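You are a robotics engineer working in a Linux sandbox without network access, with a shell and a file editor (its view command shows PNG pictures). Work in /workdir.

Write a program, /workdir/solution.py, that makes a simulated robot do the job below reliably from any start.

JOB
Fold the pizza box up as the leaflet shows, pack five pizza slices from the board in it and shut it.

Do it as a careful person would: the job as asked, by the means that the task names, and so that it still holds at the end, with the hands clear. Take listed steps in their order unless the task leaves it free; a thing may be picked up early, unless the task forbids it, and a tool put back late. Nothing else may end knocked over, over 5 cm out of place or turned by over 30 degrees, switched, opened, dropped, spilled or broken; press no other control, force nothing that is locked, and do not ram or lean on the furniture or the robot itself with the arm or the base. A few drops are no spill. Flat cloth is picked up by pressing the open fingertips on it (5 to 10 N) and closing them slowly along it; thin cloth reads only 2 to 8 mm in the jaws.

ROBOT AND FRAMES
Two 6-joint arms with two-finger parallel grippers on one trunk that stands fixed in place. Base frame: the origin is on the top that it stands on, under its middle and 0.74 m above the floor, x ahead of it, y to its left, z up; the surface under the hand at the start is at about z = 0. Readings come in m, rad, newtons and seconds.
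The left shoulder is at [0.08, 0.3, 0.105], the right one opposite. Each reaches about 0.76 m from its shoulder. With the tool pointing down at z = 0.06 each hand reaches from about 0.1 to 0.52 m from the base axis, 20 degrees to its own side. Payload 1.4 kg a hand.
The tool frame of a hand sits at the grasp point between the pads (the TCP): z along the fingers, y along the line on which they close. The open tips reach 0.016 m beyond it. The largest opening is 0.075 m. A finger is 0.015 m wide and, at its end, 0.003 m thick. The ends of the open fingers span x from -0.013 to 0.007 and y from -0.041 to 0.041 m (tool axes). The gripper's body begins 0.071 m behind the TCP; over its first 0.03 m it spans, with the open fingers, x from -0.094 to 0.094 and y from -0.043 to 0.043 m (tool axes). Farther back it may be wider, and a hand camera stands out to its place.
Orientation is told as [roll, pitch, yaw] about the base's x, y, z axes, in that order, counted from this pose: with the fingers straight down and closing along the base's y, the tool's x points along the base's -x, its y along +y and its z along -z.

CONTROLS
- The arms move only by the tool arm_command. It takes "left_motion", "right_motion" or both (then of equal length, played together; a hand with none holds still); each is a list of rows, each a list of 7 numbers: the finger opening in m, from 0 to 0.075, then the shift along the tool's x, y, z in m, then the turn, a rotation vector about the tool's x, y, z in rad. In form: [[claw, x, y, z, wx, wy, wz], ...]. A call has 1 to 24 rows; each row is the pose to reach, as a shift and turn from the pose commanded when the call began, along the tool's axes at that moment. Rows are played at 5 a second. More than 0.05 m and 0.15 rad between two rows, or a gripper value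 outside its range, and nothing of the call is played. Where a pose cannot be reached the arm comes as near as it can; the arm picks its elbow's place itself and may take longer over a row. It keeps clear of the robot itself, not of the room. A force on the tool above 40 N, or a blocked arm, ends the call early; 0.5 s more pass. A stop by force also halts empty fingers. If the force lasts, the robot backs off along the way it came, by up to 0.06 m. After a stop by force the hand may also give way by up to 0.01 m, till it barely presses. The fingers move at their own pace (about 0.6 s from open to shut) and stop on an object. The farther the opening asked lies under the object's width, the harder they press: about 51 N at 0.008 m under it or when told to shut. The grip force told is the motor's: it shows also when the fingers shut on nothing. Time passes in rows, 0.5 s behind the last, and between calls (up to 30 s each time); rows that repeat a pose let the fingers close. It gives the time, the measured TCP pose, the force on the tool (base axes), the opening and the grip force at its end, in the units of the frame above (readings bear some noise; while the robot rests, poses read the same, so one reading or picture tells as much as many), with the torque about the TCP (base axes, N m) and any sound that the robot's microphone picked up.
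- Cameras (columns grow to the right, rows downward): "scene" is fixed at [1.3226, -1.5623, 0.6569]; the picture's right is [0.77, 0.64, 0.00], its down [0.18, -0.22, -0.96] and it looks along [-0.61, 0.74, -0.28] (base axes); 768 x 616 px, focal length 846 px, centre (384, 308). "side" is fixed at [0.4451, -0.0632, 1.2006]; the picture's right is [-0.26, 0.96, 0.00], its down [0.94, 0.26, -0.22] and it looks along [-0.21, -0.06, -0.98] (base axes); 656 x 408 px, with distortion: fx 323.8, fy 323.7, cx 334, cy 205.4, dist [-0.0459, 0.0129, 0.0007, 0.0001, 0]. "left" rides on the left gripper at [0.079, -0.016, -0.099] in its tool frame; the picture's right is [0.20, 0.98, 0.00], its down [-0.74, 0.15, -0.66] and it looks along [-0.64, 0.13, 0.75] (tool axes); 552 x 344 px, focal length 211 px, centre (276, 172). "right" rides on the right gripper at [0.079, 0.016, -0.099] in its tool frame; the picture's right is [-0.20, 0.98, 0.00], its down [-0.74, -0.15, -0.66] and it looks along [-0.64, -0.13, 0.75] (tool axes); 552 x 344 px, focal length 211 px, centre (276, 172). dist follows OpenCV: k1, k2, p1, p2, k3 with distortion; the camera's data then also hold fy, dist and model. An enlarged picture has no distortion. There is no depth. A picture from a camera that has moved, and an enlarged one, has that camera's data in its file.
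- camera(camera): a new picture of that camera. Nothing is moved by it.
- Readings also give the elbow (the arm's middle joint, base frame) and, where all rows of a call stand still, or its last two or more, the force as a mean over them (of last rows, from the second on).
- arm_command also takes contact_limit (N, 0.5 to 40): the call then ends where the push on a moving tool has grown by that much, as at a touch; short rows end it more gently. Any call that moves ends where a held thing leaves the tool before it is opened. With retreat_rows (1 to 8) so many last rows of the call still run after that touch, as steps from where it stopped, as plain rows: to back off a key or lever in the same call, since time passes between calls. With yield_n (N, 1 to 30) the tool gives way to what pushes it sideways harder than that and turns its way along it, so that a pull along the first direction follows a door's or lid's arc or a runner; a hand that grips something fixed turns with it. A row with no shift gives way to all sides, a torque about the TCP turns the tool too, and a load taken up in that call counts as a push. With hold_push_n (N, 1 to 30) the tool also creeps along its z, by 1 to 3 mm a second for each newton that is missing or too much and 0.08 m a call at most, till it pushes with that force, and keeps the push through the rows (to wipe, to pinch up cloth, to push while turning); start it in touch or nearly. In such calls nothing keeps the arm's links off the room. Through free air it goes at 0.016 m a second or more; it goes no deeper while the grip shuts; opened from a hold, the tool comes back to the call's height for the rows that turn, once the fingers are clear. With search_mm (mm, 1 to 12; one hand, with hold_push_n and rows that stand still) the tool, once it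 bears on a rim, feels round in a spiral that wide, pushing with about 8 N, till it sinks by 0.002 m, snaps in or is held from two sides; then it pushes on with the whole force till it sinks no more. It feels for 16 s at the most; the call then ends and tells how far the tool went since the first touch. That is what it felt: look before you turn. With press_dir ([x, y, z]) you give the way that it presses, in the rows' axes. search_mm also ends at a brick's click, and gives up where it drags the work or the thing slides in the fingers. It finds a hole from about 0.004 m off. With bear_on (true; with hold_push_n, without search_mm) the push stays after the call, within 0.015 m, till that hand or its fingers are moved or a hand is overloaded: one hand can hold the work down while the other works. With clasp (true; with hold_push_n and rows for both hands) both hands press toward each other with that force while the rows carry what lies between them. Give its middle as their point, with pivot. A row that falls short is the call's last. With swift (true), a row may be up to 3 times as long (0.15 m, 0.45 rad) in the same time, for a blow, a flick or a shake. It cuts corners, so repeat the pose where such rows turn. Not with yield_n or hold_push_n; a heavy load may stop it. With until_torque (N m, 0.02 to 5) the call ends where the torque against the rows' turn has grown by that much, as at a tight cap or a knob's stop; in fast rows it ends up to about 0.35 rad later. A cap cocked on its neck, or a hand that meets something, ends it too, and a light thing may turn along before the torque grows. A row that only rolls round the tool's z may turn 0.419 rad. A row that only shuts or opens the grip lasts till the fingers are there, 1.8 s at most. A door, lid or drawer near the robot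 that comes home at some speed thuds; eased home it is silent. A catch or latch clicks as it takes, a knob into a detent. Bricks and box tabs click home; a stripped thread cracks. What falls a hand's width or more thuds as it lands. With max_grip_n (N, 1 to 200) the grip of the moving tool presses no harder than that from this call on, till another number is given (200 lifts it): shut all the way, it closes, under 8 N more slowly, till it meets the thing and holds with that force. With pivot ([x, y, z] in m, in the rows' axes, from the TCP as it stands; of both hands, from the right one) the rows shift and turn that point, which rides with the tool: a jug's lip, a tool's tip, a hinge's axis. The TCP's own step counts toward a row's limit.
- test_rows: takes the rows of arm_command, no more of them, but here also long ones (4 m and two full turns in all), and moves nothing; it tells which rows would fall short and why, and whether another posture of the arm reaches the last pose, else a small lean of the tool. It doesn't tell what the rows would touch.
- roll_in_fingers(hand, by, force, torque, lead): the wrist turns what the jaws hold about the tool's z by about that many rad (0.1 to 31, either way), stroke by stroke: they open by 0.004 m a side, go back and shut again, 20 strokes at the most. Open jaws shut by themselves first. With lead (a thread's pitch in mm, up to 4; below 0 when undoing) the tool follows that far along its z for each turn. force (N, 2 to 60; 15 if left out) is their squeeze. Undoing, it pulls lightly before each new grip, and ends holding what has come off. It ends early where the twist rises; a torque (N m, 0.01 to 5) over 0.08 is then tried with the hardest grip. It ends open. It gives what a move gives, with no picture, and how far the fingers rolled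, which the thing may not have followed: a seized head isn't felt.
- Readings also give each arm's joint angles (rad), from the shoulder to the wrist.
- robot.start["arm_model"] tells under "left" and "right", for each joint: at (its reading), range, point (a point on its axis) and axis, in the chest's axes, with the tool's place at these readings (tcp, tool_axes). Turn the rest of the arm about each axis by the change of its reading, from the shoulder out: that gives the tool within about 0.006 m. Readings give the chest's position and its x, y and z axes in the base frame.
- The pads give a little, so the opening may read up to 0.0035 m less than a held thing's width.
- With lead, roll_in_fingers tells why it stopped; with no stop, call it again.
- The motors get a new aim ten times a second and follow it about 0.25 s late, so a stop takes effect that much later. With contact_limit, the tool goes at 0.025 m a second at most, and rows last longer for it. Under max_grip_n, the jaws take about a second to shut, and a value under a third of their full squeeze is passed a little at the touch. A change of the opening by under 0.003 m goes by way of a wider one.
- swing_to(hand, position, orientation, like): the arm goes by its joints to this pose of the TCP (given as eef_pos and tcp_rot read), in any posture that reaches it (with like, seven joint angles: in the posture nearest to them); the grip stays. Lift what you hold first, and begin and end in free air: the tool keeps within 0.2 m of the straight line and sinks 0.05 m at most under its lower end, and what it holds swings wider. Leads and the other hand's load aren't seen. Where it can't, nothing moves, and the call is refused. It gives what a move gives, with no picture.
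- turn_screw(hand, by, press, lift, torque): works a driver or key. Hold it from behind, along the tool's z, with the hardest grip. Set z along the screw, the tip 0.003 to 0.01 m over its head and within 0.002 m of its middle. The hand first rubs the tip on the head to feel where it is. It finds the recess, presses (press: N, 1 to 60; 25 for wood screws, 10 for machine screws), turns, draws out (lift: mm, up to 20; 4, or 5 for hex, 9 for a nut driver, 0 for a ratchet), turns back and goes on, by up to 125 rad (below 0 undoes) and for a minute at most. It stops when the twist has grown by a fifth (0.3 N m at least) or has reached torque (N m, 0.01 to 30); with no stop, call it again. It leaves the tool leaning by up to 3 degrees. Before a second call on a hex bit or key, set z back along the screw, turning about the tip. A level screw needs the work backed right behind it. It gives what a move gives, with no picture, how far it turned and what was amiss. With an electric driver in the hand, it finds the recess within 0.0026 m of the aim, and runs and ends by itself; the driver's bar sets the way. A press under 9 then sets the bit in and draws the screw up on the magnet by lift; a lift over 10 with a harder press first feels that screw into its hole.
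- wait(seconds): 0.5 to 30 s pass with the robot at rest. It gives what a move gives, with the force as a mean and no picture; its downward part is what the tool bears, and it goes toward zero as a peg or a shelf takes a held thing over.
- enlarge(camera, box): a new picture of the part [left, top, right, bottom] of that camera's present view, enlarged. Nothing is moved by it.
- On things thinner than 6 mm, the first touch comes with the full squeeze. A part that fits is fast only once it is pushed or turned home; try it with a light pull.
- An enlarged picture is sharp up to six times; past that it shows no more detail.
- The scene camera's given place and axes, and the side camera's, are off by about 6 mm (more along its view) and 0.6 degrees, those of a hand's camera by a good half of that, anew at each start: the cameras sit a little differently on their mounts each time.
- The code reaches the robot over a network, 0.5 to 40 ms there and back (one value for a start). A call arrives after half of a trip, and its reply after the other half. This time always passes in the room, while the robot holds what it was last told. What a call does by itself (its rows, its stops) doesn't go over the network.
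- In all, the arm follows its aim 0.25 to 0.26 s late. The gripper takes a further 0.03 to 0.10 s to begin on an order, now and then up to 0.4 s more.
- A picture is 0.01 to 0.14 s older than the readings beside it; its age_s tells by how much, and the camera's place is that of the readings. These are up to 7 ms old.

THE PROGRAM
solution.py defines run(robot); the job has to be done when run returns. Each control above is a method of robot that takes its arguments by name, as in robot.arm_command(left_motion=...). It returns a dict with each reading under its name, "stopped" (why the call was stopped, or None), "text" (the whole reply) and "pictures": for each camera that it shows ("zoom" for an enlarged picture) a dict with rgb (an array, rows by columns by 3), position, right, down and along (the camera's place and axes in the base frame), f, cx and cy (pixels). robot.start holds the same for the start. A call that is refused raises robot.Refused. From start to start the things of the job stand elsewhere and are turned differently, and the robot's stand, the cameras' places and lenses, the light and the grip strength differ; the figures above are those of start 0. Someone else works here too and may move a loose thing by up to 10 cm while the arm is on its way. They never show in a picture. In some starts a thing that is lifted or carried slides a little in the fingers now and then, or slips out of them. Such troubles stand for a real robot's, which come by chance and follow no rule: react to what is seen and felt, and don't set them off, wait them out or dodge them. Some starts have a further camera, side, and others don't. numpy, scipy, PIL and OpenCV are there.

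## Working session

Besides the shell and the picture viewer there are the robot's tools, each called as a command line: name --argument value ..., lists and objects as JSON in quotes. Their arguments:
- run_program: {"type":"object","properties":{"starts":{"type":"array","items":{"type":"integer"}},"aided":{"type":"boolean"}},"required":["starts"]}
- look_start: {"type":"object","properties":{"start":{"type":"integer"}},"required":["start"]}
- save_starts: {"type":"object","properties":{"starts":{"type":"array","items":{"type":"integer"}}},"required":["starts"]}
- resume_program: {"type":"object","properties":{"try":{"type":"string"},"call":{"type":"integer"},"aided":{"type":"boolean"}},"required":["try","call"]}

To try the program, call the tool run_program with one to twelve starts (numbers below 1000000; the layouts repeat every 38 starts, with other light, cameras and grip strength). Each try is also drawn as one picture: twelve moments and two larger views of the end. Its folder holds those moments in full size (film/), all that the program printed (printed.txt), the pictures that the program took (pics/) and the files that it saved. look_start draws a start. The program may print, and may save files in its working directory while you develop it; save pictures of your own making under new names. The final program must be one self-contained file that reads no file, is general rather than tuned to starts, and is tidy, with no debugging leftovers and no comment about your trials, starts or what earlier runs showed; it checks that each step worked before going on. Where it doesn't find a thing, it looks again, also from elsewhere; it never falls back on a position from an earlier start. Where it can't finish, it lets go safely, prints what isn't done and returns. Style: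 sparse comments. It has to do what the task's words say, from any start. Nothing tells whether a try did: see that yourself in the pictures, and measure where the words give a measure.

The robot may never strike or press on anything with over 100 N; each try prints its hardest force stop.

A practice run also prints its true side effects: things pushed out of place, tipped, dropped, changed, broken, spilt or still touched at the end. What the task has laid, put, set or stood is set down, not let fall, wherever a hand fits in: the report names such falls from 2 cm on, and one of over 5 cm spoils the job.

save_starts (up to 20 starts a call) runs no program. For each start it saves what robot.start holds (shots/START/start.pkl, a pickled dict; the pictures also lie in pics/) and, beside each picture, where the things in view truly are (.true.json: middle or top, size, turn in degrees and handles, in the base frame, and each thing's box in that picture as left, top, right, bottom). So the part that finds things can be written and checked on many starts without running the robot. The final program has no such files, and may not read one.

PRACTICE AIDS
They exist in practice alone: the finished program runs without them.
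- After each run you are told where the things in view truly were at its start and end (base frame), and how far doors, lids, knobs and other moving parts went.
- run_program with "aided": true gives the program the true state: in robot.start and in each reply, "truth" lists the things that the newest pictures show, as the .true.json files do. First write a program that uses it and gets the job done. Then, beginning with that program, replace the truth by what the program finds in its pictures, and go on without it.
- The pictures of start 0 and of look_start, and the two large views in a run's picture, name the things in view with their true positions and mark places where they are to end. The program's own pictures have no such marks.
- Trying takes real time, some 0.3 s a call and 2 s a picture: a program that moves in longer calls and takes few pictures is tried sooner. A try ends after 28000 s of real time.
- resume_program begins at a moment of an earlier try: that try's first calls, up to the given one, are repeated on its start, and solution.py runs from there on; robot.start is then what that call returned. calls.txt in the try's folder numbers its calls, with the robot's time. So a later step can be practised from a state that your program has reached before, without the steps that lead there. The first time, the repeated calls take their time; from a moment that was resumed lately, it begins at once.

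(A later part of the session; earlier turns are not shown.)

run_program --starts '[158,190,28,29,30,31,32,33,34,35,36,37]' --aided false

```text
start 158: the program ran to its end; ended at 997 s after 549 calls; force stops 1, the hardest at 40 N; side effects: none; picture: runs/055_start158/film.png
truly, at the start (base frame, m): pizza box middle [0.224, 0.055, 0.002], turned 51.0 degrees; pizza slice middle [0.565, 0.341, 0.022], turned 60.0 degrees; pizza box inside top [0.223, 0.056, 0.003], turned 51.0 degrees; pizza slice middle [0.529, 0.273, 0.022], turned 57.0 degrees; pizza slice middle [0.376, 0.305, 0.022], turned 55.0 degrees; pizza slice middle [0.42, 0.376, 0.022], turned 62.0 degrees; pizza slice middle [0.488, 0.208, 0.022], turned 61.0 degrees; board middle [0.465, 0.311, 0.006], turned 59.0 degrees; pizza box right side middle [0.319, 0.173, 0.002], turned to 0.0 degrees (shut 90.0, open 0.0); pizza box right back ear middle [0.238, 0.237, 0.002], turned to 0.0 degrees (shut 90.0, open 0.0); pizza box right front ear middle [0.4, 0.107, 0.002], turned to -0.0 degrees (shut 90.0, open 0.0); pizza box right lid wing middle [0.152, 0.293, 0.002], turned to 0.0 degrees (shut 90.0, open 0.0); pizza box left front ear middle [0.211, -0.129, 0.002], turned to -0.0 degrees (shut 90.0, open 0.0); pizza box inner wall middle [0.348, -0.045, 0.002], turned to -0.0 degrees (shut 90.0, open 0.0); pizza box wall top middle [0.327, -0.028, 0.002], turned to -0.0 degrees (shut 90.0, open 0.0); pizza box front wall middle [0.305, -0.01, 0.002], turned to -0.0 degrees (shut 90.0, open 0.0)
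truly, at the end (base frame, m): pizza box middle [0.283, -0.047, 0.002], turned -20.0 degrees; pizza slice middle [0.197, -0.013, 0.013], turned -21.0 degrees; pizza box inside top [0.284, -0.046, 0.003], turned -20.0 degrees; pizza slice middle [0.236, -0.027, 0.013], turned -21.0 degrees; pizza slice middle [0.277, -0.04, 0.013], turned -21.0 degrees; pizza slice middle [0.317, -0.056, 0.013], turned -20.0 degrees; pizza slice middle [0.363, -0.071, 0.013], turned -20.0 degrees; pizza box lid middle [0.285, -0.042, 0.048], turned to 92.9 degrees (shut 90.0, open 0.0); pizza box wall top middle [0.257, -0.118, 0.051], turned to 81.0 degrees (shut 90.0, open 0.0); pizza box front wall middle [0.256, -0.122, 0.026], turned to 89.5 degrees (shut 90.0, open 0.0); pizza box inner wall middle [0.258, -0.115, 0.028], turned to 98.0 degrees (shut 90.0, open 0.0); pizza box lid flap middle [0.26, -0.111, 0.026], turned to 87.1 degrees (shut 90.0, open 0.0); pizza box right front ear middle [0.348, -0.152, 0.026], turned to 89.6 degrees (shut 90.0, open 0.0); pizza box right lid wing middle [0.398, -0.086, 0.029], turned to 92.1 degrees (shut 90.0, open 0.0); pizza box back wall middle [0.311, 0.027, 0.026], turned to 88.8 degrees (shut 90.0, open 0.0); pizza box right side middle [0.402, -0.091, 0.026], turned to 89.7 degrees (shut 90.0, open 0.0)
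truly, parts that move: pizza box right side turns from 90 (shut) to 0 (open) degrees: 0 at the start, 0 to 139.8 on the way, 89.7 at the end; pizza box right back ear turns from 90 (shut) to 0 (open) degrees: 0 at the start, -8.2 to 160.1 on the way, 87 at the end; pizza box right front ear turns from 90 (shut) to 0 (open) degrees: -0 at the start, -8 to 155.1 on the way, 89.6 at the end; pizza box right lid wing turns from 90 (shut) to 0 (open) degrees: 0 at the start, 0 to 160 on the way, 92.1 at the end; pizza box left front ear turns from 90 (shut) to 0 (open) degrees: -0 at the start, -9.2 to 146.1 on the way, 89.6 at the end; pizza box inner wall turns from 90 (shut) to 0 (open) degrees: -0 at the start, -0.6 to 110.7 on the way, 98 at the end; pizza box wall top turns from 90 (shut) to 0 (open) degrees: -0 at the start, -0.1 to 96.6 on the way, 81 at the end; pizza box front wall turns from 90 (shut) to 0 (open) degrees: -0 at the start, -0.2 to 90.6 on the way, 89.5 at the end
The box is folded, packed and shut.

start 190: the program ran to its end; ended at 992 s after 593 calls; force stops 1, the hardest at 50 N; side effects: none; picture: runs/055_start190/film.png
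truly, at the start (base frame, m): pizza box middle [0.256, -0.2, 0.002], turned 87.0 degrees; pizza slice middle [0.381, 0.085, 0.022], turned -90.0 degrees; pizza box inside top [0.254, -0.2, 0.003], turned 87.0 degrees; pizza slice middle [0.243, 0.202, 0.022], turned -91.0 degrees; pizza slice middle [0.387, 0.168, 0.022], turned -97.0 degrees; pizza slice middle [0.237, 0.125, 0.022], turned -95.0 degrees; pizza slice middle [0.237, 0.048, 0.022], turned -92.0 degrees; pizza box left front ear middle [0.354, -0.355, 0.002], turned to -0.0 degrees (shut 90.0, open 0.0); pizza box inner wall middle [0.415, -0.207, 0.002], turned to -0.0 degrees (shut 90.0, open 0.0); pizza box wall top middle [0.387, -0.206, 0.002], turned to -0.0 degrees (shut 90.0, open 0.0); pizza box front wall middle [0.359, -0.205, 0.002], turned to -0.0 degrees (shut 90.0, open 0.0); pizza box left side middle [0.249, -0.351, 0.002], turned to 0.0 degrees (shut 90.0, open 0.0); board middle [0.312, 0.122, 0.006], turned -93.0 degrees; pizza box right front ear middle [0.367, -0.054, 0.002], turned to -0.0 degrees (shut 90.0, open 0.0); pizza box left back ear middle [0.146, -0.346, 0.002], turned to 0.0 degrees (shut 90.0, open 0.0); pizza box back wall middle [0.152, -0.195, 0.002], turned to -0.0 degrees (shut 90.0, open 0.0)
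truly, at the end (base frame, m): pizza box middle [0.295, -0.165, 0.002], turned -179.0 degrees; pizza slice middle [0.385, -0.164, 0.013], turned 0.0 degrees; pizza box inside top [0.295, -0.167, 0.003], turned -179.0 degrees; pizza slice middle [0.343, -0.168, 0.013], turned -180.0 degrees; pizza slice middle [0.301, -0.166, 0.013], turned -180.0 degrees; pizza slice middle [0.258, -0.169, 0.013], turned 0.0 degrees; pizza slice middle [0.21, -0.171, 0.013], turned -179.0 degrees; pizza box lid middle [0.295, -0.172, 0.051], turned to 92.1 degrees (shut 90.0, open 0.0); pizza box wall top middle [0.294, -0.089, 0.051], turned to 80.5 degrees (shut 90.0, open 0.0); pizza box front wall middle [0.294, -0.086, 0.026], turned to 89.5 degrees (shut 90.0, open 0.0); pizza box lid flap middle [0.294, -0.097, 0.031], turned to 87.5 degrees (shut 90.0, open 0.0); pizza box inner wall middle [0.294, -0.093, 0.028], turned to 98.6 degrees (shut 90.0, open 0.0); pizza box back wall middle [0.296, -0.245, 0.026], turned to 87.4 degrees (shut 90.0, open 0.0); pizza box left front ear middle [0.391, -0.088, 0.026], turned to 89.6 degrees (shut 90.0, open 0.0); pizza box right front ear middle [0.197, -0.09, 0.026], turned to 89.6 degrees (shut 90.0, open 0.0); pizza box right lid wing middle [0.173, -0.17, 0.032], turned to 91.5 degrees (shut 90.0, open 0.0)
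truly, parts that move: pizza box left front ear turns from 90 (shut) to 0 (open) degrees: -0 at the start, -6.8 to 147.4 on the way, 89.6 at the end; pizza box inner wall turns from 90 (shut) to 0 (open) degrees: -0 at the start, -0.1 to 110.2 on the way, 98.6 at the end; pizza box wall top turns from 90 (shut) to 0 (open) degrees: -0 at the start, -0 to 96.1 on the way, 80.5 at the end; pizza box front wall turns from 90 (shut) to 0 (open) degrees: -0 at the start, -0.1 to 90.5 on the way, 89.5 at the end; pizza box left side turns from 90 (shut) to 0 (open) degrees: 0 at the start, 0 to 138.7 on the way, 88.7 at the end; pizza box right front ear turns from 90 (shut) to 0 (open) degrees: -0 at the start, -13.8 to 155.6 on the way, 89.6 at the end; pizza box left back ear turns from 90 (shut) to 0 (open) degrees: 0 at the start, -6.8 to 172 on the way, 93.3 at the end; pizza box back wall turns from 90 (shut) to 0 (open) degrees: -0 at the start, -0.6 to 90.6 on the way, 87.4 at the end
The box is folded, packed and shut.

start 28: the program ran to its end; ended at 965 s after 577 calls; force stops 2, the hardest at 40 N; side effects: none; picture: runs/055_start28/film.png
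truly, at the start (base frame, m): pizza box middle [0.282, -0.197, 0.002], turned 75.0 degrees; pizza slice middle [0.435, 0.116, 0.022], turned 86.0 degrees; pizza box inside top [0.28, -0.197, 0.003], turned 75.0 degrees; pizza slice middle [0.43, 0.039, 0.022], turned 90.0 degrees; pizza slice middle [0.29, 0.154, 0.022], turned 91.0 degrees; pizza slice middle [0.434, 0.193, 0.022], turned 89.0 degrees; pizza slice middle [0.285, 0.071, 0.022], turned 84.0 degrees; pizza box wall top middle [0.409, -0.231, 0.002], turned to -0.0 degrees (shut 90.0, open 0.0); pizza box inner wall middle [0.435, -0.238, 0.002], turned to -0.0 degrees (shut 90.0, open 0.0); pizza box front wall middle [0.382, -0.224, 0.002], turned to -0.0 degrees (shut 90.0, open 0.0); pizza box left front ear middle [0.344, -0.37, 0.002], turned to -0.0 degrees (shut 90.0, open 0.0); pizza box left side middle [0.243, -0.343, 0.002], turned to 0.0 degrees (shut 90.0, open 0.0); board middle [0.36, 0.119, 0.006], turned 88.0 degrees; pizza box right front ear middle [0.422, -0.078, 0.002], turned to -0.0 degrees (shut 90.0, open 0.0); pizza box back wall middle [0.182, -0.17, 0.002], turned to -0.0 degrees (shut 90.0, open 0.0); pizza box left back ear middle [0.143, -0.316, 0.002], turned to 0.0 degrees (shut 90.0, open 0.0)
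truly, at the end (base frame, m): pizza box middle [0.29, -0.158, 0.002], turned 178.0 degrees; pizza slice middle [0.382, -0.164, 0.013], turned 179.0 degrees; pizza box inside top [0.29, -0.16, 0.003], turned 178.0 degrees; pizza slice middle [0.339, -0.164, 0.013], turned 179.0 degrees; pizza slice middle [0.296, -0.165, 0.013], turned 178.0 degrees; pizza slice middle [0.254, -0.164, 0.013], turned -2.0 degrees; pizza slice middle [0.207, -0.157, 0.013], turned -1.0 degrees; pizza box lid middle [0.29, -0.165, 0.051], turned to 92.1 degrees (shut 90.0, open 0.0); pizza box wall top middle [0.292, -0.082, 0.051], turned to 82.1 degrees (shut 90.0, open 0.0); pizza box front wall middle [0.292, -0.079, 0.026], turned to 89.5 degrees (shut 90.0, open 0.0); pizza box lid flap middle [0.292, -0.09, 0.031], turned to 87.5 degrees (shut 90.0, open 0.0); pizza box inner wall middle [0.292, -0.086, 0.027], turned to 97.0 degrees (shut 90.0, open 0.0); pizza box back wall middle [0.288, -0.238, 0.026], turned to 87.4 degrees (shut 90.0, open 0.0); pizza box left front ear middle [0.39, -0.085, 0.026], turned to 89.6 degrees (shut 90.0, open 0.0); pizza box right front ear middle [0.195, -0.079, 0.026], turned to 89.6 degrees (shut 90.0, open 0.0); pizza box right lid wing middle [0.17, -0.159, 0.033], turned to 96.7 degrees (shut 90.0, open 0.0)
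truly, parts that move: pizza box wall top turns from 90 (shut) to 0 (open) degrees: -0 at the start, -0.3 to 97.4 on the way, 82.1 at the end; pizza box inner wall turns from 90 (shut) to 0 (open) degrees: -0 at the start, -0 to 110.3 on the way, 97 at the end; pizza box front wall turns from 90 (shut) to 0 (open) degrees: -0 at the start, -1.3 to 90.6 on the way, 89.5 at the end; pizza box left front ear turns from 90 (shut) to 0 (open) degrees: -0 at the start, -6.8 to 145.8 on the way, 89.6 at the end; pizza box left side turns from 90 (shut) to 0 (open) degrees: 0 at the start, 0 to 139.1 on the way, 90 at the end; pizza box right front ear turns from 90 (shut) to 0 (open) degrees: -0 at the start, -13 to 155.2 on the way, 89.6 at the end; pizza box back wall turns from 90 (shut) to 0 (open) degrees: -0 at the start, -1 to 90.4 on the way, 87.4 at the end; pizza box left back ear turns from 90 (shut) to 0 (open) degrees: 0 at the start, -6.8 to 159 on the way, 85.5 at the end
The box is folded, packed and shut.

start 29: the program ran to its end; ended at 355 s after 137 calls; force stops 0; side effects: none; picture: runs/055_start29/film.png
truly, at the start (base frame, m): pizza box middle [0.235, 0.055, 0.002], turned 56.0 degrees; pizza slice middle [0.278, 0.404, 0.022], turned -45.0 degrees; pizza box inside top [0.233, 0.056, 0.003], turned 56.0 degrees; pizza slice middle [0.404, 0.483, 0.022], turned -51.0 degrees; pizza slice middle [0.459, 0.421, 0.022], turned -44.0 degrees; pizza slice middle [0.385, 0.292, 0.022], turned -46.0 degrees; pizza slice middle [0.329, 0.346, 0.022], turned -49.0 degrees; pizza box left front ear middle [0.236, -0.129, 0.002], turned to -0.0 degrees (shut 90.0, open 0.0); pizza box inner wall middle [0.366, -0.035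, 0.002], turned to -0.0 degrees (shut 90.0, open 0.0); pizza box wall top middle [0.344, -0.019, 0.002], turned to -0.0 degrees (shut 90.0, open 0.0); board middle [0.384, 0.397, 0.006], turned -47.0 degrees; pizza box front wall middle [0.321, -0.003, 0.002], turned to -0.0 degrees (shut 90.0, open 0.0); pizza box right lid wing middle [0.145, 0.287, 0.002], turned to 0.0 degrees (shut 90.0, open 0.0); pizza box left side middle [0.15, -0.07, 0.002], turned to 0.0 degrees (shut 90.0, open 0.0); pizza box right back ear middle [0.235, 0.238, 0.002], turned to 0.0 degrees (shut 90.0, open 0.0); pizza box right front ear middle [0.407, 0.121, 0.002], turned to -0.0 degrees (shut 90.0, open 0.0)
truly, at the end (base frame, m): pizza box middle [0.255, -0.048, 0.025], turned -124.0 degrees; pizza slice middle [0.278, 0.404, 0.022], turned -45.0 degrees; pizza box inside top [0.257, -0.05, 0.026], turned -124.0 degrees; pizza slice middle [0.404, 0.483, 0.022], turned -51.0 degrees; pizza slice middle [0.459, 0.421, 0.022], turned -44.0 degrees; pizza slice middle [0.385, 0.292, 0.022], turned -46.0 degrees; pizza slice middle [0.329, 0.346, 0.022], turned -49.0 degrees; pizza box right back ear middle [0.271, -0.216, 0.026], turned to -0.1 degrees (shut 90.0, open 0.0); pizza box wall top middle [0.147, 0.023, 0.046], turned to 1.0 degrees (shut 90.0, open 0.0); pizza box front wall middle [0.17, 0.008, 0.041], turned to 0.5 degrees (shut 90.0, open 0.0); pizza box inner wall middle [0.124, 0.037, 0.051], turned to 1.1 degrees (shut 90.0, open 0.0); pizza box back wall middle [0.341, -0.105, 0.007], turned to -2.3 degrees (shut 90.0, open 0.0); pizza box right lid wing middle [0.346, -0.276, -0.022], turned to 0.2 degrees (shut 90.0, open 0.0); pizza box right side middle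 [0.186, -0.16, 0.043], turned to 81.2 degrees (shut 90.0, open 0.0); pizza box lid middle [0.421, -0.157, -0.015], turned to -2.4 degrees (shut 90.0, open 0.0); pizza box right front ear middle [0.099, -0.103, 0.059], turned to -0.6 degrees (shut 90.0, open 0.0)
truly, parts that move: pizza box left front ear turns from 90 (shut) to 0 (open) degrees: -0 at the start, -52.8 to 0.2 on the way, -52.8 at the end; pizza box inner wall turns from 90 (shut) to 0 (open) degrees: -0 at the start, -0 to 3.5 on the way, 1.1 at the end; pizza box wall top turns from 90 (shut) to 0 (open) degrees: -0 at the start, -0 to 4.1 on the way, 1 at the end; pizza box front wall turns from 90 (shut) to 0 (open) degrees: -0 at the start, -0 to 2.3 on the way, 0.5 at the end; pizza box right lid wing turns from 90 (shut) to 0 (open) degrees: 0 at the start, 0 to 0.3 on the way, 0.2 at the end; pizza box left side turns from 90 (shut) to 0 (open) degrees: 0 at the start, 0 to 1.1 on the way, 1.1 at the end; pizza box right back ear turns from 90 (shut) to 0 (open) degrees: 0 at the start, -7.7 to 0.1 on the way, -0.1 at the end; pizza box right front ear turns from 90 (shut) to 0 (open) degrees: -0 at the start, -7.5 to -0 on the way, -0.6 at the end
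Not done: the box was lost from sight; 0 of 5 slices are packed.

start 30: the program ran to its end; ended at 1347 s after 785 calls; force stops 3, the hardest at 40 N; side effects: none; picture: runs/055_start30/film.png
truly, at the start (base frame, m): pizza box middle [0.231, -0.121, 0.002], turned 60.0 degrees; pizza slice middle [0.454, 0.132, 0.022], turned -27.0 degrees; pizza box inside top [0.23, -0.12, 0.003], turned 60.0 degrees; pizza slice middle [0.471, 0.288, 0.022], turned -29.0 degrees; pizza slice middle [0.545, 0.251, 0.022], turned -22.0 degrees; pizza slice middle [0.385, 0.167, 0.022], turned -23.0 degrees; pizza slice middle [0.525, 0.104, 0.022], turned -24.0 degrees; pizza box inner wall middle [0.369, -0.199, 0.002], turned to -0.0 degrees (shut 90.0, open 0.0); pizza box wall top middle [0.346, -0.186, 0.002], turned to -0.0 degrees (shut 90.0, open 0.0); board middle [0.485, 0.2, 0.006], turned -25.0 degrees; pizza box front wall middle [0.321, -0.172, 0.002], turned to -0.0 degrees (shut 90.0, open 0.0); pizza box left front ear middle [0.248, -0.304, 0.002], turned to -0.0 degrees (shut 90.0, open 0.0); pizza box left side middle [0.157, -0.252, 0.002], turned to 0.0 degrees (shut 90.0, open 0.0); pizza box right front ear middle [0.397, -0.041, 0.002], turned to -0.0 degrees (shut 90.0, open 0.0); pizza box right back ear middle [0.216, 0.061, 0.002], turned to 0.0 degrees (shut 90.0, open 0.0); pizza box right side middle [0.306, 0.011, 0.002], turned to 0.0 degrees (shut 90.0, open 0.0)
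truly, at the end (base frame, m): pizza box middle [0.249, -0.116, 0.002], turned 19.0 degrees; pizza slice middle [0.166, -0.146, 0.013], turned -160.0 degrees; pizza box inside top [0.248, -0.114, 0.003], turned 19.0 degrees; pizza slice middle [0.206, -0.132, 0.013], turned -160.0 degrees; pizza slice middle [0.244, -0.115, 0.013], turned 20.0 degrees; pizza slice middle [0.285, -0.102, 0.013], turned -160.0 degrees; pizza slice middle [0.33, -0.088, 0.013], turned -162.0 degrees; pizza box wall top middle [0.273, -0.187, 0.051], turned to 81.0 degrees (shut 90.0, open 0.0); pizza box front wall middle [0.274, -0.191, 0.026], turned to 89.5 degrees (shut 90.0, open 0.0); pizza box inner wall middle [0.272, -0.184, 0.028], turned to 98.0 degrees (shut 90.0, open 0.0); pizza box right front ear middle [0.366, -0.156, 0.027], turned to 89.6 degrees (shut 90.0, open 0.0); pizza box right side middle [0.369, -0.075, 0.026], turned to 88.8 degrees (shut 90.0, open 0.0); pizza box right back ear middle [0.318, -0.01, 0.027], turned to 86.7 degrees (shut 90.0, open 0.0); pizza box left front ear middle [0.181, -0.219, 0.026], turned to 89.6 degrees (shut 90.0, open 0.0); pizza box back wall middle [0.215, -0.017, 0.002], turned to 0.0 degrees (shut 90.0, open 0.0); pizza box left back ear middle [0.131, -0.075, 0.026], turned to 89.4 degrees (shut 90.0, open 0.0)
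truly, parts that move: pizza box inner wall turns from 90 (shut) to 0 (open) degrees: -0 at the start, -0 to 110.8 on the way, 98 at the end; pizza box wall top turns from 90 (shut) to 0 (open) degrees: -0 at the start, -0.5 to 96 on the way, 81 at the end; pizza box front wall turns from 90 (shut) to 0 (open) degrees: -0 at the start, -1.1 to 90.6 on the way, 89.5 at the end; pizza box left front ear turns from 90 (shut) to 0 (open) degrees: -0 at the start, -8.2 to 155 on the way, 89.6 at the end; pizza box left side turns from 90 (shut) to 0 (open) degrees: 0 at the start, -0.2 to 139.9 on the way, 90.3 at the end; pizza box right front ear turns from 90 (shut) to 0 (open) degrees: -0 at the start, -5.8 to 148.2 on the way, 89.6 at the end; pizza box right back ear turns from 90 (shut) to 0 (open) degrees: 0 at the start, -5.9 to 160.2 on the way, 86.7 at the end; pizza box right side turns from 90 (shut) to 0 (open) degrees: 0 at the start, 0 to 137.8 on the way, 88.8 at the end
The box is folded, packed and shut.

start 31: the program ran to its end; ended at 874 s after 521 calls; force stops 2, the hardest at 40 N; side effects: none; picture: runs/055_start31/film.png
truly, at the start (base frame, m): pizza box middle [0.341, -0.347, 0.002], turned 73.0 degrees; pizza slice middle [0.286, 0.143, 0.022], turned -163.0 degrees; pizza box inside top [0.339, -0.347, 0.003], turned 73.0 degrees; pizza slice middle [0.214, 0.113, 0.022], turned -160.0 degrees; pizza slice middle [0.382, 0.019, 0.022], turned -165.0 degrees; pizza slice middle [0.359, 0.166, 0.022], turned -159.0 degrees; pizza slice middle [0.303, -0.006, 0.022], turned -158.0 degrees; pizza box front wall middle [0.44, -0.378, 0.002], turned to -0.0 degrees (shut 90.0, open 0.0); pizza box right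 side middle [0.386, -0.203, 0.002], turned to 0.0 degrees (shut 90.0, open 0.0); pizza box right front ear middle [0.486, -0.234, 0.002], turned to -0.0 degrees (shut 90.0, open 0.0); pizza box wall top middle [0.466, -0.386, 0.002], turned to -0.0 degrees (shut 90.0, open 0.0); pizza box inner wall middle [0.492, -0.395, 0.002], turned to -0.0 degrees (shut 90.0, open 0.0); pizza box back wall middle [0.241, -0.316, 0.002], turned to -0.0 degrees (shut 90.0, open 0.0); pizza box right back ear middle [0.287, -0.172, 0.002], turned to 0.0 degrees (shut 90.0, open 0.0); pizza box left side middle [0.295, -0.491, 0.002], turned to 0.0 degrees (shut 90.0, open 0.0); pizza box left front ear middle [0.396, -0.523, 0.002], turned to -0.0 degrees (shut 90.0, open 0.0)
truly, at the end (base frame, m): pizza box middle [0.336, -0.2, 0.002], turned 175.0 degrees; pizza slice middle [0.423, -0.211, 0.013], turned -5.0 degrees; pizza box inside top [0.335, -0.202, 0.003], turned 175.0 degrees; pizza slice middle [0.38, -0.207, 0.013], turned 176.0 degrees; pizza slice middle [0.333, -0.203, 0.013], turned 175.0 degrees; pizza slice middle [0.291, -0.198, 0.013], turned 175.0 degrees; pizza slice middle [0.249, -0.2, 0.013], turned 175.0 degrees; pizza box lid middle [0.335, -0.208, 0.051], turned to 92.5 degrees (shut 90.0, open 0.0); pizza box wall top middle [0.343, -0.125, 0.051], turned to 85.4 degrees (shut 90.0, open 0.0); pizza box front wall middle [0.343, -0.121, 0.026], turned to 89.4 degrees (shut 90.0, open 0.0); pizza box lid flap middle [0.342, -0.133, 0.03], turned to 87.1 degrees (shut 90.0, open 0.0); pizza box inner wall middle [0.342, -0.129, 0.027], turned to 93.7 degrees (shut 90.0, open 0.0); pizza box back wall middle [0.328, -0.28, 0.026], turned to 87.4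 degrees (shut 90.0, open 0.0); pizza box left front ear middle [0.44, -0.134, 0.026], turned to 89.6 degrees (shut 90.0, open 0.0); pizza box right front ear middle [0.246, -0.116, 0.026], turned to 89.6 degrees (shut 90.0, open 0.0); pizza box right lid wing middle [0.213, -0.193, 0.032], turned to 89.0 degrees (shut 90.0, open 0.0)
truly, parts that move: pizza box front wall turns from 90 (shut) to 0 (open) degrees: -0 at the start, -0.6 to 90.6 on the way, 89.4 at the end; pizza box right side turns from 90 (shut) to 0 (open) degrees: 0 at the start, 0 to 140.9 on the way, 89.7 at the end; pizza box right front ear turns from 90 (shut) to 0 (open) degrees: -0 at the start, -10.3 to 154.4 on the way, 89.6 at the end; pizza box wall top turns from 90 (shut) to 0 (open) degrees: -0 at the start, -0.3 to 96.1 on the way, 85.4 at the end; pizza box inner wall turns from 90 (shut) to 0 (open) degrees: -0 at the start, -0 to 96 on the way, 93.7 at the end; pizza box back wall turns from 90 (shut) to 0 (open) degrees: -0 at the start, -1.1 to 90.5 on the way, 87.4 at the end; pizza box right back ear turns from 90 (shut) to 0 (open) degrees: 0 at the start, -10.6 to 159.9 on the way, 86.4 at the end; pizza box left side turns from 90 (shut) to 0 (open) degrees: 0 at the start, 0 to 143.7 on the way, 89.9 at the end
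The box is folded, packed and shut.

start 32: the program ran to its end; ended at 1144 s after 644 calls; force stops 0; side effects: none; picture: runs/055_start32/film.png
truly, at the start (base frame, m): pizza box middle [0.236, -0.277, 0.002], turned 99.0 degrees; pizza slice middle [0.268, -0.016, 0.022], turned 11.0 degrees; pizza box inside top [0.234, -0.277, 0.003], turned 99.0 degrees; pizza slice middle [0.271, 0.133, 0.022], turned 5.0 degrees; pizza slice middle [0.42, 0.011, 0.022], turned 10.0 degrees; pizza slice middle [0.344, -0.005, 0.022], turned 7.0 degrees; pizza slice middle [0.353, 0.144, 0.022], turned 12.0 degrees; pizza box inner wall middle [0.393, -0.251, 0.002], turned to 0.0 degrees (shut 90.0, open 0.0); pizza box wall top middle [0.366, -0.255, 0.002], turned to 0.0 degrees (shut 90.0, open 0.0); pizza box front wall middle [0.338, -0.26, 0.002], turned to 0.0 degrees (shut 90.0, open 0.0); pizza box left front ear middle [0.364, -0.409, 0.002], turned to 0.0 degrees (shut 90.0, open 0.0); pizza box left side middle [0.261, -0.426, 0.002], turned to 0.0 degrees (shut 90.0, open 0.0); pizza box right front ear middle [0.315, -0.111, 0.002], turned to 0.0 degrees (shut 90.0, open 0.0); board middle [0.332, 0.069, 0.006], turned 9.0 degrees; pizza box right side middle [0.211, -0.128, 0.002], turned to 0.0 degrees (shut 90.0, open 0.0); pizza box back wall middle [0.134, -0.294, 0.002], turned to 0.0 degrees (shut 90.0, open 0.0)
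truly, at the end (base frame, m): pizza box middle [0.293, -0.191, 0.002], turned -177.0 degrees; pizza slice middle [0.38, -0.184, 0.013], turned 3.0 degrees; pizza box inside top [0.293, -0.192, 0.003], turned -177.0 degrees; pizza slice middle [0.338, -0.187, 0.013], turned 3.0 degrees; pizza slice middle [0.295, -0.192, 0.013], turned 3.0 degrees; pizza slice middle [0.254, -0.198, 0.013], turned -177.0 degrees; pizza slice middle [0.208, -0.197, 0.013], turned 3.0 degrees; pizza box lid middle [0.293, -0.198, 0.051], turned to 92.3 degrees (shut 90.0, open 0.0); pizza box wall top middle [0.289, -0.115, 0.051], turned to 84.2 degrees (shut 90.0, open 0.0); pizza box front wall middle [0.288, -0.111, 0.026], turned to 89.4 degrees (shut 90.0, open 0.0); pizza box lid flap middle [0.289, -0.123, 0.031], turned to 87.3 degrees (shut 90.0, open 0.0); pizza box inner wall middle [0.289, -0.119, 0.027], turned to 94.9 degrees (shut 90.0, open 0.0); pizza box back wall middle [0.297, -0.271, 0.026], turned to 87.4 degrees (shut 90.0, open 0.0); pizza box left front ear middle [0.386, -0.109, 0.026], turned to 89.6 degrees (shut 90.0, open 0.0); pizza box right front ear middle [0.191, -0.12, 0.026], turned to 89.6 degrees (shut 90.0, open 0.0); pizza box right lid wing middle [0.171, -0.201, 0.032], turned to 90.8 degrees (shut 90.0, open 0.0)
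truly, parts that move: pizza box inner wall turns from 90 (shut) to 0 (open) degrees: 0 at the start, -0.6 to 110.3 on the way, 94.9 at the end; pizza box wall top turns from 90 (shut) to 0 (open) degrees: 0 at the start, 0 to 97.1 on the way, 84.2 at the end; pizza box front wall turns from 90 (shut) to 0 (open) degrees: 0 at the start, -0.2 to 90.5 on the way, 89.4 at the end; pizza box left front ear turns from 90 (shut) to 0 (open) degrees: 0 at the start, -10.6 to 154.2 on the way, 89.6 at the end; pizza box left side turns from 90 (shut) to 0 (open) degrees: 0 at the start, 0 to 141 on the way, 90.2 at the end; pizza box right front ear turns from 90 (shut) to 0 (open) degrees: 0 at the start, -9.3 to 154.5 on the way, 89.6 at the end; pizza box right side turns from 90 (shut) to 0 (open) degrees: 0 at the start, 0 to 140.4 on the way, 89.7 at the end; pizza box back wall turns from 90 (shut) to 0 (open) degrees: 0 at the start, -1.2 to 90.5 on the way, 87.4 at the end
The box is folded, packed and shut.

start 33: the program ran to its end; ended at 1528 s after 685 calls; force stops 7, the hardest at 56 N; side effects: none; picture: runs/055_start33/film.png
truly, at the start (base frame, m): pizza box middle [0.288, -0.412, 0.002], turned 70.0 degrees; pizza slice middle [0.237, -0.076, 0.022], turned 133.0 degrees; pizza box inside top [0.286, -0.411, 0.003], turned 70.0 degrees; pizza slice middle [0.177, -0.019, 0.022], turned 140.0 degrees; pizza slice middle [0.24, 0.116, 0.022], turned 138.0 degrees; pizza slice middle [0.355, 0.013, 0.022], turned 139.0 degrees; pizza slice middle [0.3, 0.067, 0.022], turned 135.0 degrees; pizza box right front ear middle [0.438, -0.306, 0.002], turned to -0.0 degrees (shut 90.0, open 0.0); pizza box right side middle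 [0.339, -0.27, 0.002], turned to 0.0 degrees (shut 90.0, open 0.0); pizza box front wall middle [0.385, -0.447, 0.002], turned to -0.0 degrees (shut 90.0, open 0.0); pizza box wall top middle [0.412, -0.457, 0.002], turned to -0.0 degrees (shut 90.0, open 0.0); pizza box right back ear middle [0.242, -0.235, 0.002], turned to 0.0 degrees (shut 90.0, open 0.0); pizza box inner wall middle [0.437, -0.466, 0.002], turned to -0.0 degrees (shut 90.0, open 0.0); pizza box back wall middle [0.19, -0.376, 0.002], turned to -0.0 degrees (shut 90.0, open 0.0); pizza box right lid wing middle [0.143, -0.209, 0.002], turned to 0.0 degrees (shut 90.0, open 0.0); pizza box left front ear middle [0.335, -0.59, 0.002], turned to -0.0 degrees (shut 90.0, open 0.0)
truly, at the end (base frame, m): pizza box middle [0.344, -0.306, 0.002], turned -49.0 degrees; pizza slice middle [0.237, -0.076, 0.022], turned 133.0 degrees; pizza box inside top [0.345, -0.305, 0.003], turned -49.0 degrees; pizza slice middle [0.177, -0.019, 0.022], turned 140.0 degrees; pizza slice middle [0.24, 0.116, 0.022], turned 138.0 degrees; pizza slice middle [0.355, 0.013, 0.022], turned 139.0 degrees; pizza slice middle [0.3, 0.067, 0.022], turned 135.0 degrees; pizza box left front ear middle [0.218, -0.281, 0.03], turned to 83.9 degrees (shut 90.0, open 0.0); pizza box left side middle [0.259, -0.208, 0.026], turned to 82.1 degrees (shut 90.0, open 0.0); pizza box inner wall middle [0.278, -0.363, 0.056], turned to 70.7 degrees (shut 90.0, open 0.0); pizza box wall top middle [0.261, -0.377, 0.044], turned to 35.8 degrees (shut 90.0, open 0.0); pizza box front wall middle [0.273, -0.367, 0.021], turned to 52.2 degrees (shut 90.0, open 0.0); pizza box left back ear middle [0.335, -0.178, 0.03], turned to 88.3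 degrees (shut 90.0, open 0.0); pizza box back wall middle [0.423, -0.238, 0.002], turned to 0.0 degrees (shut 90.0, open 0.0); pizza box right front ear middle [0.351, -0.434, 0.03], turned to 84.3 degrees (shut 90.0, open 0.0); pizza box right side middle [0.429, -0.404, 0.026], turned to 82.5 degrees (shut 90.0, open 0.0)
truly, parts that move: pizza box right front ear turns from 90 (shut) to 0 (open) degrees: -0 at the start, -13.4 to 155.1 on the way, 84.3 at the end; pizza box right side turns from 90 (shut) to 0 (open) degrees: 0 at the start, 0 to 142.3 on the way, 82.5 at the end; pizza box front wall turns from 90 (shut) to 0 (open) degrees: -0 at the start, -0.2 to 92.5 on the way, 52.2 at the end; pizza box wall top turns from 90 (shut) to 0 (open) degrees: -0 at the start, -0.3 to 67.7 on the way, 35.8 at the end; pizza box right back ear turns from 90 (shut) to 0 (open) degrees: 0 at the start, -13.7 to 159.4 on the way, 82.7 at the end; pizza box inner wall turns from 90 (shut) to 0 (open) degrees: -0 at the start, -0 to 121.4 on the way, 70.7 at the end; pizza box back wall turns from 90 (shut) to 0 (open) degrees: -0 at the start, -1 to 0.9 on the way, 0 at the end; pizza box right lid wing turns from 90 (shut) to 0 (open) degrees: 0 at the start, 0 to 0.1 on the way, 0.1 at the end
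Not done: the step "lock front" did not succeed; 0 of 5 slices are packed.

start 34: the program ran to its end; ended at 919 s after 534 calls; force stops 1, the hardest at 40 N; side effects: none; picture: runs/055_start34/film.png
truly, at the start (base frame, m): pizza box middle [0.223, 0.078, 0.002], turned 106.0 degrees; pizza slice middle [0.485, 0.299, 0.022], turned 47.0 degrees; pizza box inside top [0.221, 0.078, 0.003], turned 106.0 degrees; pizza slice middle [0.341, 0.359, 0.022], turned 45.0 degrees; pizza slice middle [0.397, 0.42, 0.022], turned 52.0 degrees; pizza slice middle [0.432, 0.242, 0.022], turned 51.0 degrees; pizza slice middle [0.533, 0.359, 0.022], turned 50.0 degrees; board middle [0.429, 0.349, 0.006], turned 49.0 degrees; pizza box right front ear middle [0.281, 0.252, 0.002], turned to -0.0 degrees (shut 90.0, open 0.0); pizza box inner wall middle [0.375, 0.123, 0.002], turned to -0.0 degrees (shut 90.0, open 0.0); pizza box wall top middle [0.349, 0.115, 0.002], turned to -0.0 degrees (shut 90.0, open 0.0); pizza box front wall middle [0.322, 0.107, 0.002], turned to -0.0 degrees (shut 90.0, open 0.0); pizza box right side middle [0.18, 0.223, 0.002], turned to 0.0 degrees (shut 90.0, open 0.0); pizza box left front ear middle [0.366, -0.037, 0.002], turned to -0.0 degrees (shut 90.0, open 0.0); pizza box left side middle [0.265, -0.067, 0.002], turned to 0.0 degrees (shut 90.0, open 0.0); pizza box left back ear middle [0.166, -0.096, 0.002], turned to 0.0 degrees (shut 90.0, open 0.0)
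truly, at the end (base frame, m): pizza box middle [0.291, 0.016, 0.002], turned -142.0 degrees; pizza slice middle [0.361, 0.066, 0.013], turned 38.0 degrees; pizza box inside top [0.292, 0.015, 0.003], turned -142.0 degrees; pizza slice middle [0.328, 0.04, 0.013], turned 38.0 degrees; pizza slice middle [0.298, 0.012, 0.013], turned 39.0 degrees; pizza slice middle [0.262, -0.014, 0.013], turned 39.0 degrees; pizza slice middle [0.224, -0.043, 0.013], turned 39.0 degrees; pizza box lid middle [0.295, 0.01, 0.051], turned to 92.3 degrees (shut 90.0, open 0.0); pizza box wall top middle [0.244, 0.076, 0.051], turned to 81.2 degrees (shut 90.0, open 0.0); pizza box front wall middle [0.242, 0.078, 0.026], turned to 89.5 degrees (shut 90.0, open 0.0); pizza box lid flap middle [0.249, 0.069, 0.031], turned to 87.3 degrees (shut 90.0, open 0.0); pizza box inner wall middle [0.246, 0.073, 0.028], turned to 97.8 degrees (shut 90.0, open 0.0); pizza box right front ear middle [0.167, 0.015, 0.026], turned to 89.6 degrees (shut 90.0, open 0.0); pizza box right lid wing middle [0.198, -0.062, 0.032], turned to 92.7 degrees (shut 90.0, open 0.0); pizza box right side middle [0.191, -0.062, 0.026], turned to 89.7 degrees (shut 90.0, open 0.0); pizza box back wall middle [0.341, -0.047, 0.026], turned to 87.4 degrees (shut 90.0, open 0.0)
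truly, parts that move: pizza box right front ear turns from 90 (shut) to 0 (open) degrees: -0 at the start, -7 to 154.5 on the way, 89.6 at the end; pizza box inner wall turns from 90 (shut) to 0 (open) degrees: -0 at the start, -0 to 110.8 on the way, 97.8 at the end; pizza box wall top turns from 90 (shut) to 0 (open) degrees: -0 at the start, -0 to 92.8 on the way, 81.2 at the end; pizza box front wall turns from 90 (shut) to 0 (open) degrees: -0 at the start, -0.1 to 90.7 on the way, 89.5 at the end; pizza box right side turns from 90 (shut) to 0 (open) degrees: 0 at the start, 0 to 139.5 on the way, 89.7 at the end; pizza box left front ear turns from 90 (shut) to 0 (open) degrees: -0 at the start, -10.6 to 154.7 on the way, 89.6 at the end; pizza box left side turns from 90 (shut) to 0 (open) degrees: 0 at the start, 0 to 141 on the way, 89.5 at the end; pizza box left back ear turns from 90 (shut) to 0 (open) degrees: 0 at the start, -10.9 to 167.8 on the way, 88.3 at the end
The box is folded, packed and shut.

start 35: the program ran to its end; ended at 1325 s after 810 calls; force stops 1, the hardest at 40 N; side effects: pizza slice was dropped, not set down; pizza slice was let fall 7 cm into its place; picture: runs/055_start35/film.png
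truly, at the start (base frame, m): pizza box middle [0.356, -0.324, 0.002], turned 106.0 degrees; pizza slice middle [0.303, 0.146, 0.022], turned 105.0 degrees; pizza box inside top [0.355, -0.325, 0.003], turned 106.0 degrees; pizza slice middle [0.326, 0.073, 0.022], turned 102.0 degrees; pizza slice middle [0.343, -0.003, 0.022], turned 106.0 degrees; pizza slice middle [0.176, 0.069, 0.022], turned 107.0 degrees; pizza slice middle [0.195, -0.012, 0.022], turned 100.0 degrees; pizza box front wall middle [0.456, -0.296, 0.002], turned to -0.0 degrees (shut 90.0, open 0.0); pizza box wall top middle [0.483, -0.288, 0.002], turned to -0.0 degrees (shut 90.0, open 0.0); pizza box inner wall middle [0.509, -0.281, 0.002], turned to -0.0 degrees (shut 90.0, open 0.0); pizza box right side middle [0.315, -0.179, 0.002], turned to 0.0 degrees (shut 90.0, open 0.0); pizza box right front ear middle [0.416, -0.15, 0.002], turned to -0.0 degrees (shut 90.0, open 0.0); pizza box back wall middle [0.256, -0.353, 0.002], turned to -0.0 degrees (shut 90.0, open 0.0); pizza box left side middle [0.398, -0.47, 0.002], turned to 0.0 degrees (shut 90.0, open 0.0); pizza box left front ear middle [0.499, -0.441, 0.002], turned to -0.0 degrees (shut 90.0, open 0.0); pizza box right back ear middle [0.216, -0.207, 0.002], turned to 0.0 degrees (shut 90.0, open 0.0)
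truly, at the end (base frame, m): pizza box middle [0.4, -0.169, 0.002], turned -176.0 degrees; pizza slice middle [0.488, -0.163, 0.013], turned -174.0 degrees; pizza box inside top [0.401, -0.171, 0.003], turned -176.0 degrees; pizza slice middle [0.446, -0.164, 0.013], turned -174.0 degrees; pizza slice middle [0.395, -0.172, 0.013], turned -175.0 degrees; pizza slice middle [0.326, -0.177, 0.013], turned -179.0 degrees; pizza slice middle [0.343, -0.003, 0.022], turned 106.0 degrees; pizza box right side middle [0.274, -0.178, 0.026], turned to 88.8 degrees (shut 90.0, open 0.0); pizza box right back ear middle [0.307, -0.253, 0.027], turned to 86.7 degrees (shut 90.0, open 0.0); pizza box right lid wing middle [0.292, -0.369, 0.062], turned to 86.9 degrees (shut 90.0, open 0.0); pizza box right front ear middle [0.297, -0.1, 0.027], turned to 89.6 degrees (shut 90.0, open 0.0); pizza box back wall middle [0.408, -0.271, 0.01], turned to 20.4 degrees (shut 90.0, open 0.0); pizza box wall top middle [0.395, -0.093, 0.051], turned to 78.8 degrees (shut 90.0, open 0.0); pizza box inner wall middle [0.395, -0.097, 0.028], turned to 100.2 degrees (shut 90.0, open 0.0); pizza box lid middle [0.415, -0.364, 0.043], turned to -0.9 degrees (shut 90.0, open 0.0); pizza box front wall middle [0.395, -0.09, 0.026], turned to 89.5 degrees (shut 90.0, open 0.0)
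truly, parts that move: pizza box front wall turns from 90 (shut) to 0 (open) degrees: -0 at the start, -1.9 to 90.5 on the way, 89.5 at the end; pizza box wall top turns from 90 (shut) to 0 (open) degrees: -0 at the start, -0.1 to 96.6 on the way, 78.8 at the end; pizza box inner wall turns from 90 (shut) to 0 (open) degrees: -0 at the start, -0.3 to 110.1 on the way, 100.2 at the end; pizza box right side turns from 90 (shut) to 0 (open) degrees: 0 at the start, 0 to 142.4 on the way, 88.8 at the end; pizza box right front ear turns from 90 (shut) to 0 (open) degrees: -0 at the start, -13.6 to 154.6 on the way, 89.6 at the end; pizza box back wall turns from 90 (shut) to 0 (open) degrees: -0 at the start, -1 to 60.5 on the way, 20.4 at the end; pizza box left side turns from 90 (shut) to 0 (open) degrees: 0 at the start, 0 to 141.2 on the way, 90.3 at the end; pizza box left front ear turns from 90 (shut) to 0 (open) degrees: -0 at the start, -10.9 to 154.1 on the way, 89.6 at the end
Not done: the step "pack3 slice" did not succeed; 3 of 5 slices are packed.

start 36: the program ran to its end; ended at 1035 s after 620 calls; force stops 0; side effects: none; picture: runs/055_start36/film.png
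truly, at the start (base frame, m): pizza box middle [0.214, 0.069, 0.002], turned 122.0 degrees; pizza slice middle [0.547, 0.234, 0.022], turned -32.0 degrees; pizza box inside top [0.212, 0.068, 0.003], turned 122.0 degrees; pizza slice middle [0.518, 0.424, 0.022], turned -37.0 degrees; pizza slice middle [0.587, 0.377, 0.022], turned -30.0 degrees; pizza slice middle [0.417, 0.315, 0.022], turned -31.0 degrees; pizza slice middle [0.48, 0.272, 0.022], turned -35.0 degrees; pizza box left side middle [0.293, -0.06, 0.002], turned to 0.0 degrees (shut 90.0, open 0.0); pizza box left back ear middle [0.205, -0.114, 0.002], turned to 0.0 degrees (shut 90.0, open 0.0); pizza box left front ear middle [0.382, -0.005, 0.002], turned to -0.0 degrees (shut 90.0, open 0.0); pizza box right front ear middle [0.224, 0.253, 0.002], turned to -0.0 degrees (shut 90.0, open 0.0); pizza box left lid wing middle [0.113, -0.159, 0.002], turned to 0.0 degrees (shut 90.0, open 0.0); pizza box right side middle [0.135, 0.198, 0.002], turned to 0.0 degrees (shut 90.0, open 0.0); pizza box right back ear middle [0.047, 0.143, 0.002], turned to 0.0 degrees (shut 90.0, open 0.0); pizza box back wall middle [0.125, 0.015, 0.002], turned to -0.0 degrees (shut 90.0, open 0.0); board middle [0.521, 0.335, 0.006], turned -33.0 degrees
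truly, at the end (base frame, m): pizza box middle [0.233, -0.021, 0.002], turned -39.0 degrees; pizza slice middle [0.171, 0.042, 0.013], turned -40.0 degrees; pizza box inside top [0.234, -0.02, 0.003], turned -39.0 degrees; pizza slice middle [0.201, 0.011, 0.013], turned -39.0 degrees; pizza slice middle [0.233, -0.017, 0.013], turned -39.0 degrees; pizza slice middle [0.269, -0.043, 0.013], turned -39.0 degrees; pizza slice middle [0.298, -0.075, 0.013], turned 141.0 degrees; pizza box lid middle [0.238, -0.015, 0.05], turned to 93.1 degrees (shut 90.0, open 0.0); pizza box wall top middle [0.185, -0.08, 0.051], turned to 86.3 degrees (shut 90.0, open 0.0); pizza box front wall middle [0.183, -0.082, 0.026], turned to 89.4 degrees (shut 90.0, open 0.0); pizza box inner wall middle [0.188, -0.077, 0.027], turned to 92.9 degrees (shut 90.0, open 0.0); pizza box lid flap middle [0.19, -0.073, 0.029], turned to 86.6 degrees (shut 90.0, open 0.0); pizza box back wall middle [0.284, 0.041, 0.026], turned to 87.5 degrees (shut 90.0, open 0.0); pizza box left front ear middle [0.11, -0.018, 0.026], turned to 89.6 degrees (shut 90.0, open 0.0); pizza box left lid wing middle [0.142, 0.059, 0.031], turned to 90.7 degrees (shut 90.0, open 0.0); pizza box right front ear middle [0.261, -0.141, 0.026], turned to 89.6 degrees (shut 90.0, open 0.0)
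truly, parts that move: pizza box left side turns from 90 (shut) to 0 (open) degrees: 0 at the start, -0.2 to 139.9 on the way, 90.2 at the end; pizza box left back ear turns from 90 (shut) to 0 (open) degrees: 0 at the start, -9.4 to 166.1 on the way, 88.2 at the end; pizza box left front ear turns from 90 (shut) to 0 (open) degrees: -0 at the start, -9.2 to 148.1 on the way, 89.6 at the end; pizza box right front ear turns from 90 (shut) to 0 (open) degrees: -0 at the start, -8.6 to 154.5 on the way, 89.6 at the end; pizza box left lid wing turns from 90 (shut) to 0 (open) degrees: 0 at the start, 0 to 161.4 on the way, 90.7 at the end; pizza box right side turns from 90 (shut) to 0 (open) degrees: 0 at the start, 0 to 140 on the way, 89.6 at the end; pizza box right back ear turns from 90 (shut) to 0 (open) degrees: 0 at the start, -8.8 to 160.3 on the way, 87.2 at the end; pizza box back wall turns from 90 (shut) to 0 (open) degrees: -0 at the start, -1.2 to 90.5 on the way, 87.5 at the end
The box is folded, packed and shut.

start 37: the program ran to its end; ended at 971 s after 614 calls; force stops 1, the hardest at 40 N; side effects: none; picture: runs/055_start37/film.png
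truly, at the start (base frame, m): pizza box middle [0.446, -0.337, 0.002], turned 77.0 degrees; pizza slice middle [0.295, 0.204, 0.022], turned -118.0 degrees; pizza box inside top [0.444, -0.336, 0.003], turned 77.0 degrees; pizza slice middle [0.254, 0.138, 0.022], turned -122.0 degrees; pizza slice middle [0.218, 0.07, 0.022], turned -119.0 degrees; pizza slice middle [0.407, 0.106, 0.022], turned -124.0 degrees; pizza slice middle [0.363, 0.036, 0.022], turned -117.0 degrees; pizza box back wall middle [0.345, -0.313, 0.002], turned to -0.0 degrees (shut 90.0, open 0.0); pizza box right back ear middle [0.379, -0.167, 0.002], turned to 0.0 degrees (shut 90.0, open 0.0); pizza box right side middle [0.48, -0.19, 0.002], turned to 0.0 degrees (shut 90.0, open 0.0); pizza box lid middle [0.249, -0.291, 0.002], turned to -0.0 degrees (shut 90.0, open 0.0); pizza box front wall middle [0.547, -0.36, 0.002], turned to -0.0 degrees (shut 90.0, open 0.0); pizza box right lid wing middle [0.278, -0.153, 0.002], turned to 0.0 degrees (shut 90.0, open 0.0); pizza box left back ear middle [0.311, -0.461, 0.002], turned to 0.0 degrees (shut 90.0, open 0.0); pizza box wall top middle [0.574, -0.367, 0.002], turned to -0.0 degrees (shut 90.0, open 0.0); pizza box left side middle [0.412, -0.484, 0.002], turned to 0.0 degrees (shut 90.0, open 0.0)
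truly, at the end (base frame, m): pizza box middle [0.303, -0.197, 0.002], turned 171.0 degrees; pizza slice middle [0.394, -0.214, 0.013], turned 172.0 degrees; pizza box inside top [0.303, -0.199, 0.003], turned 171.0 degrees; pizza slice middle [0.352, -0.209, 0.013], turned 171.0 degrees; pizza slice middle [0.31, -0.203, 0.013], turned 171.0 degrees; pizza slice middle [0.264, -0.193, 0.013], turned -10.0 degrees; pizza slice middle [0.219, -0.189, 0.013], turned 171.0 degrees; pizza box lid middle [0.302, -0.204, 0.052], turned to 91.7 degrees (shut 90.0, open 0.0); pizza box wall top middle [0.316, -0.122, 0.051], turned to 81.0 degrees (shut 90.0, open 0.0); pizza box front wall middle [0.316, -0.119, 0.026], turned to 89.5 degrees (shut 90.0, open 0.0); pizza box lid flap middle [0.315, -0.13, 0.033], turned to 87.8 degrees (shut 90.0, open 0.0); pizza box inner wall middle [0.315, -0.126, 0.028], turned to 98.1 degrees (shut 90.0, open 0.0); pizza box back wall middle [0.29, -0.276, 0.026], turned to 87.4 degrees (shut 90.0, open 0.0); pizza box right front ear middle [0.22, -0.106, 0.026], turned to 89.6 degrees (shut 90.0, open 0.0); pizza box left front ear middle [0.412, -0.138, 0.026], turned to 89.6 degrees (shut 90.0, open 0.0); pizza box right lid wing middle [0.184, -0.181, 0.033], turned to 93.4 degrees (shut 90.0, open 0.0)
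truly, parts that move: pizza box back wall turns from 90 (shut) to 0 (open) degrees: -0 at the start, -1.1 to 90.5 on the way, 87.4 at the end; pizza box right back ear turns from 90 (shut) to 0 (open) degrees: 0 at the start, -10.8 to 159.5 on the way, 87.2 at the end; pizza box right side turns from 90 (shut) to 0 (open) degrees: 0 at the start, 0 to 140.7 on the way, 89.2 at the end; pizza box lid turns from 90 (shut) to 0 (open) degrees: -0 at the start, -1.2 to 92.1 on the way, 91.7 at the end; pizza box front wall turns from 90 (shut) to 0 (open) degrees: -0 at the start, -1.7 to 90.5 on the way, 89.5 at the end; pizza box right lid wing turns from 90 (shut) to 0 (open) degrees: 0 at the start, 0 to 166.3 on the way, 93.4 at the end; pizza box left back ear turns from 90 (shut) to 0 (open) degrees: 0 at the start, -9.9 to 169.1 on the way, 89 at the end; pizza box wall top turns from 90 (shut) to 0 (open) degrees: -0 at the start, -0.3 to 96.6 on the way, 81 at the end
The box is folded, packed and shut.
```

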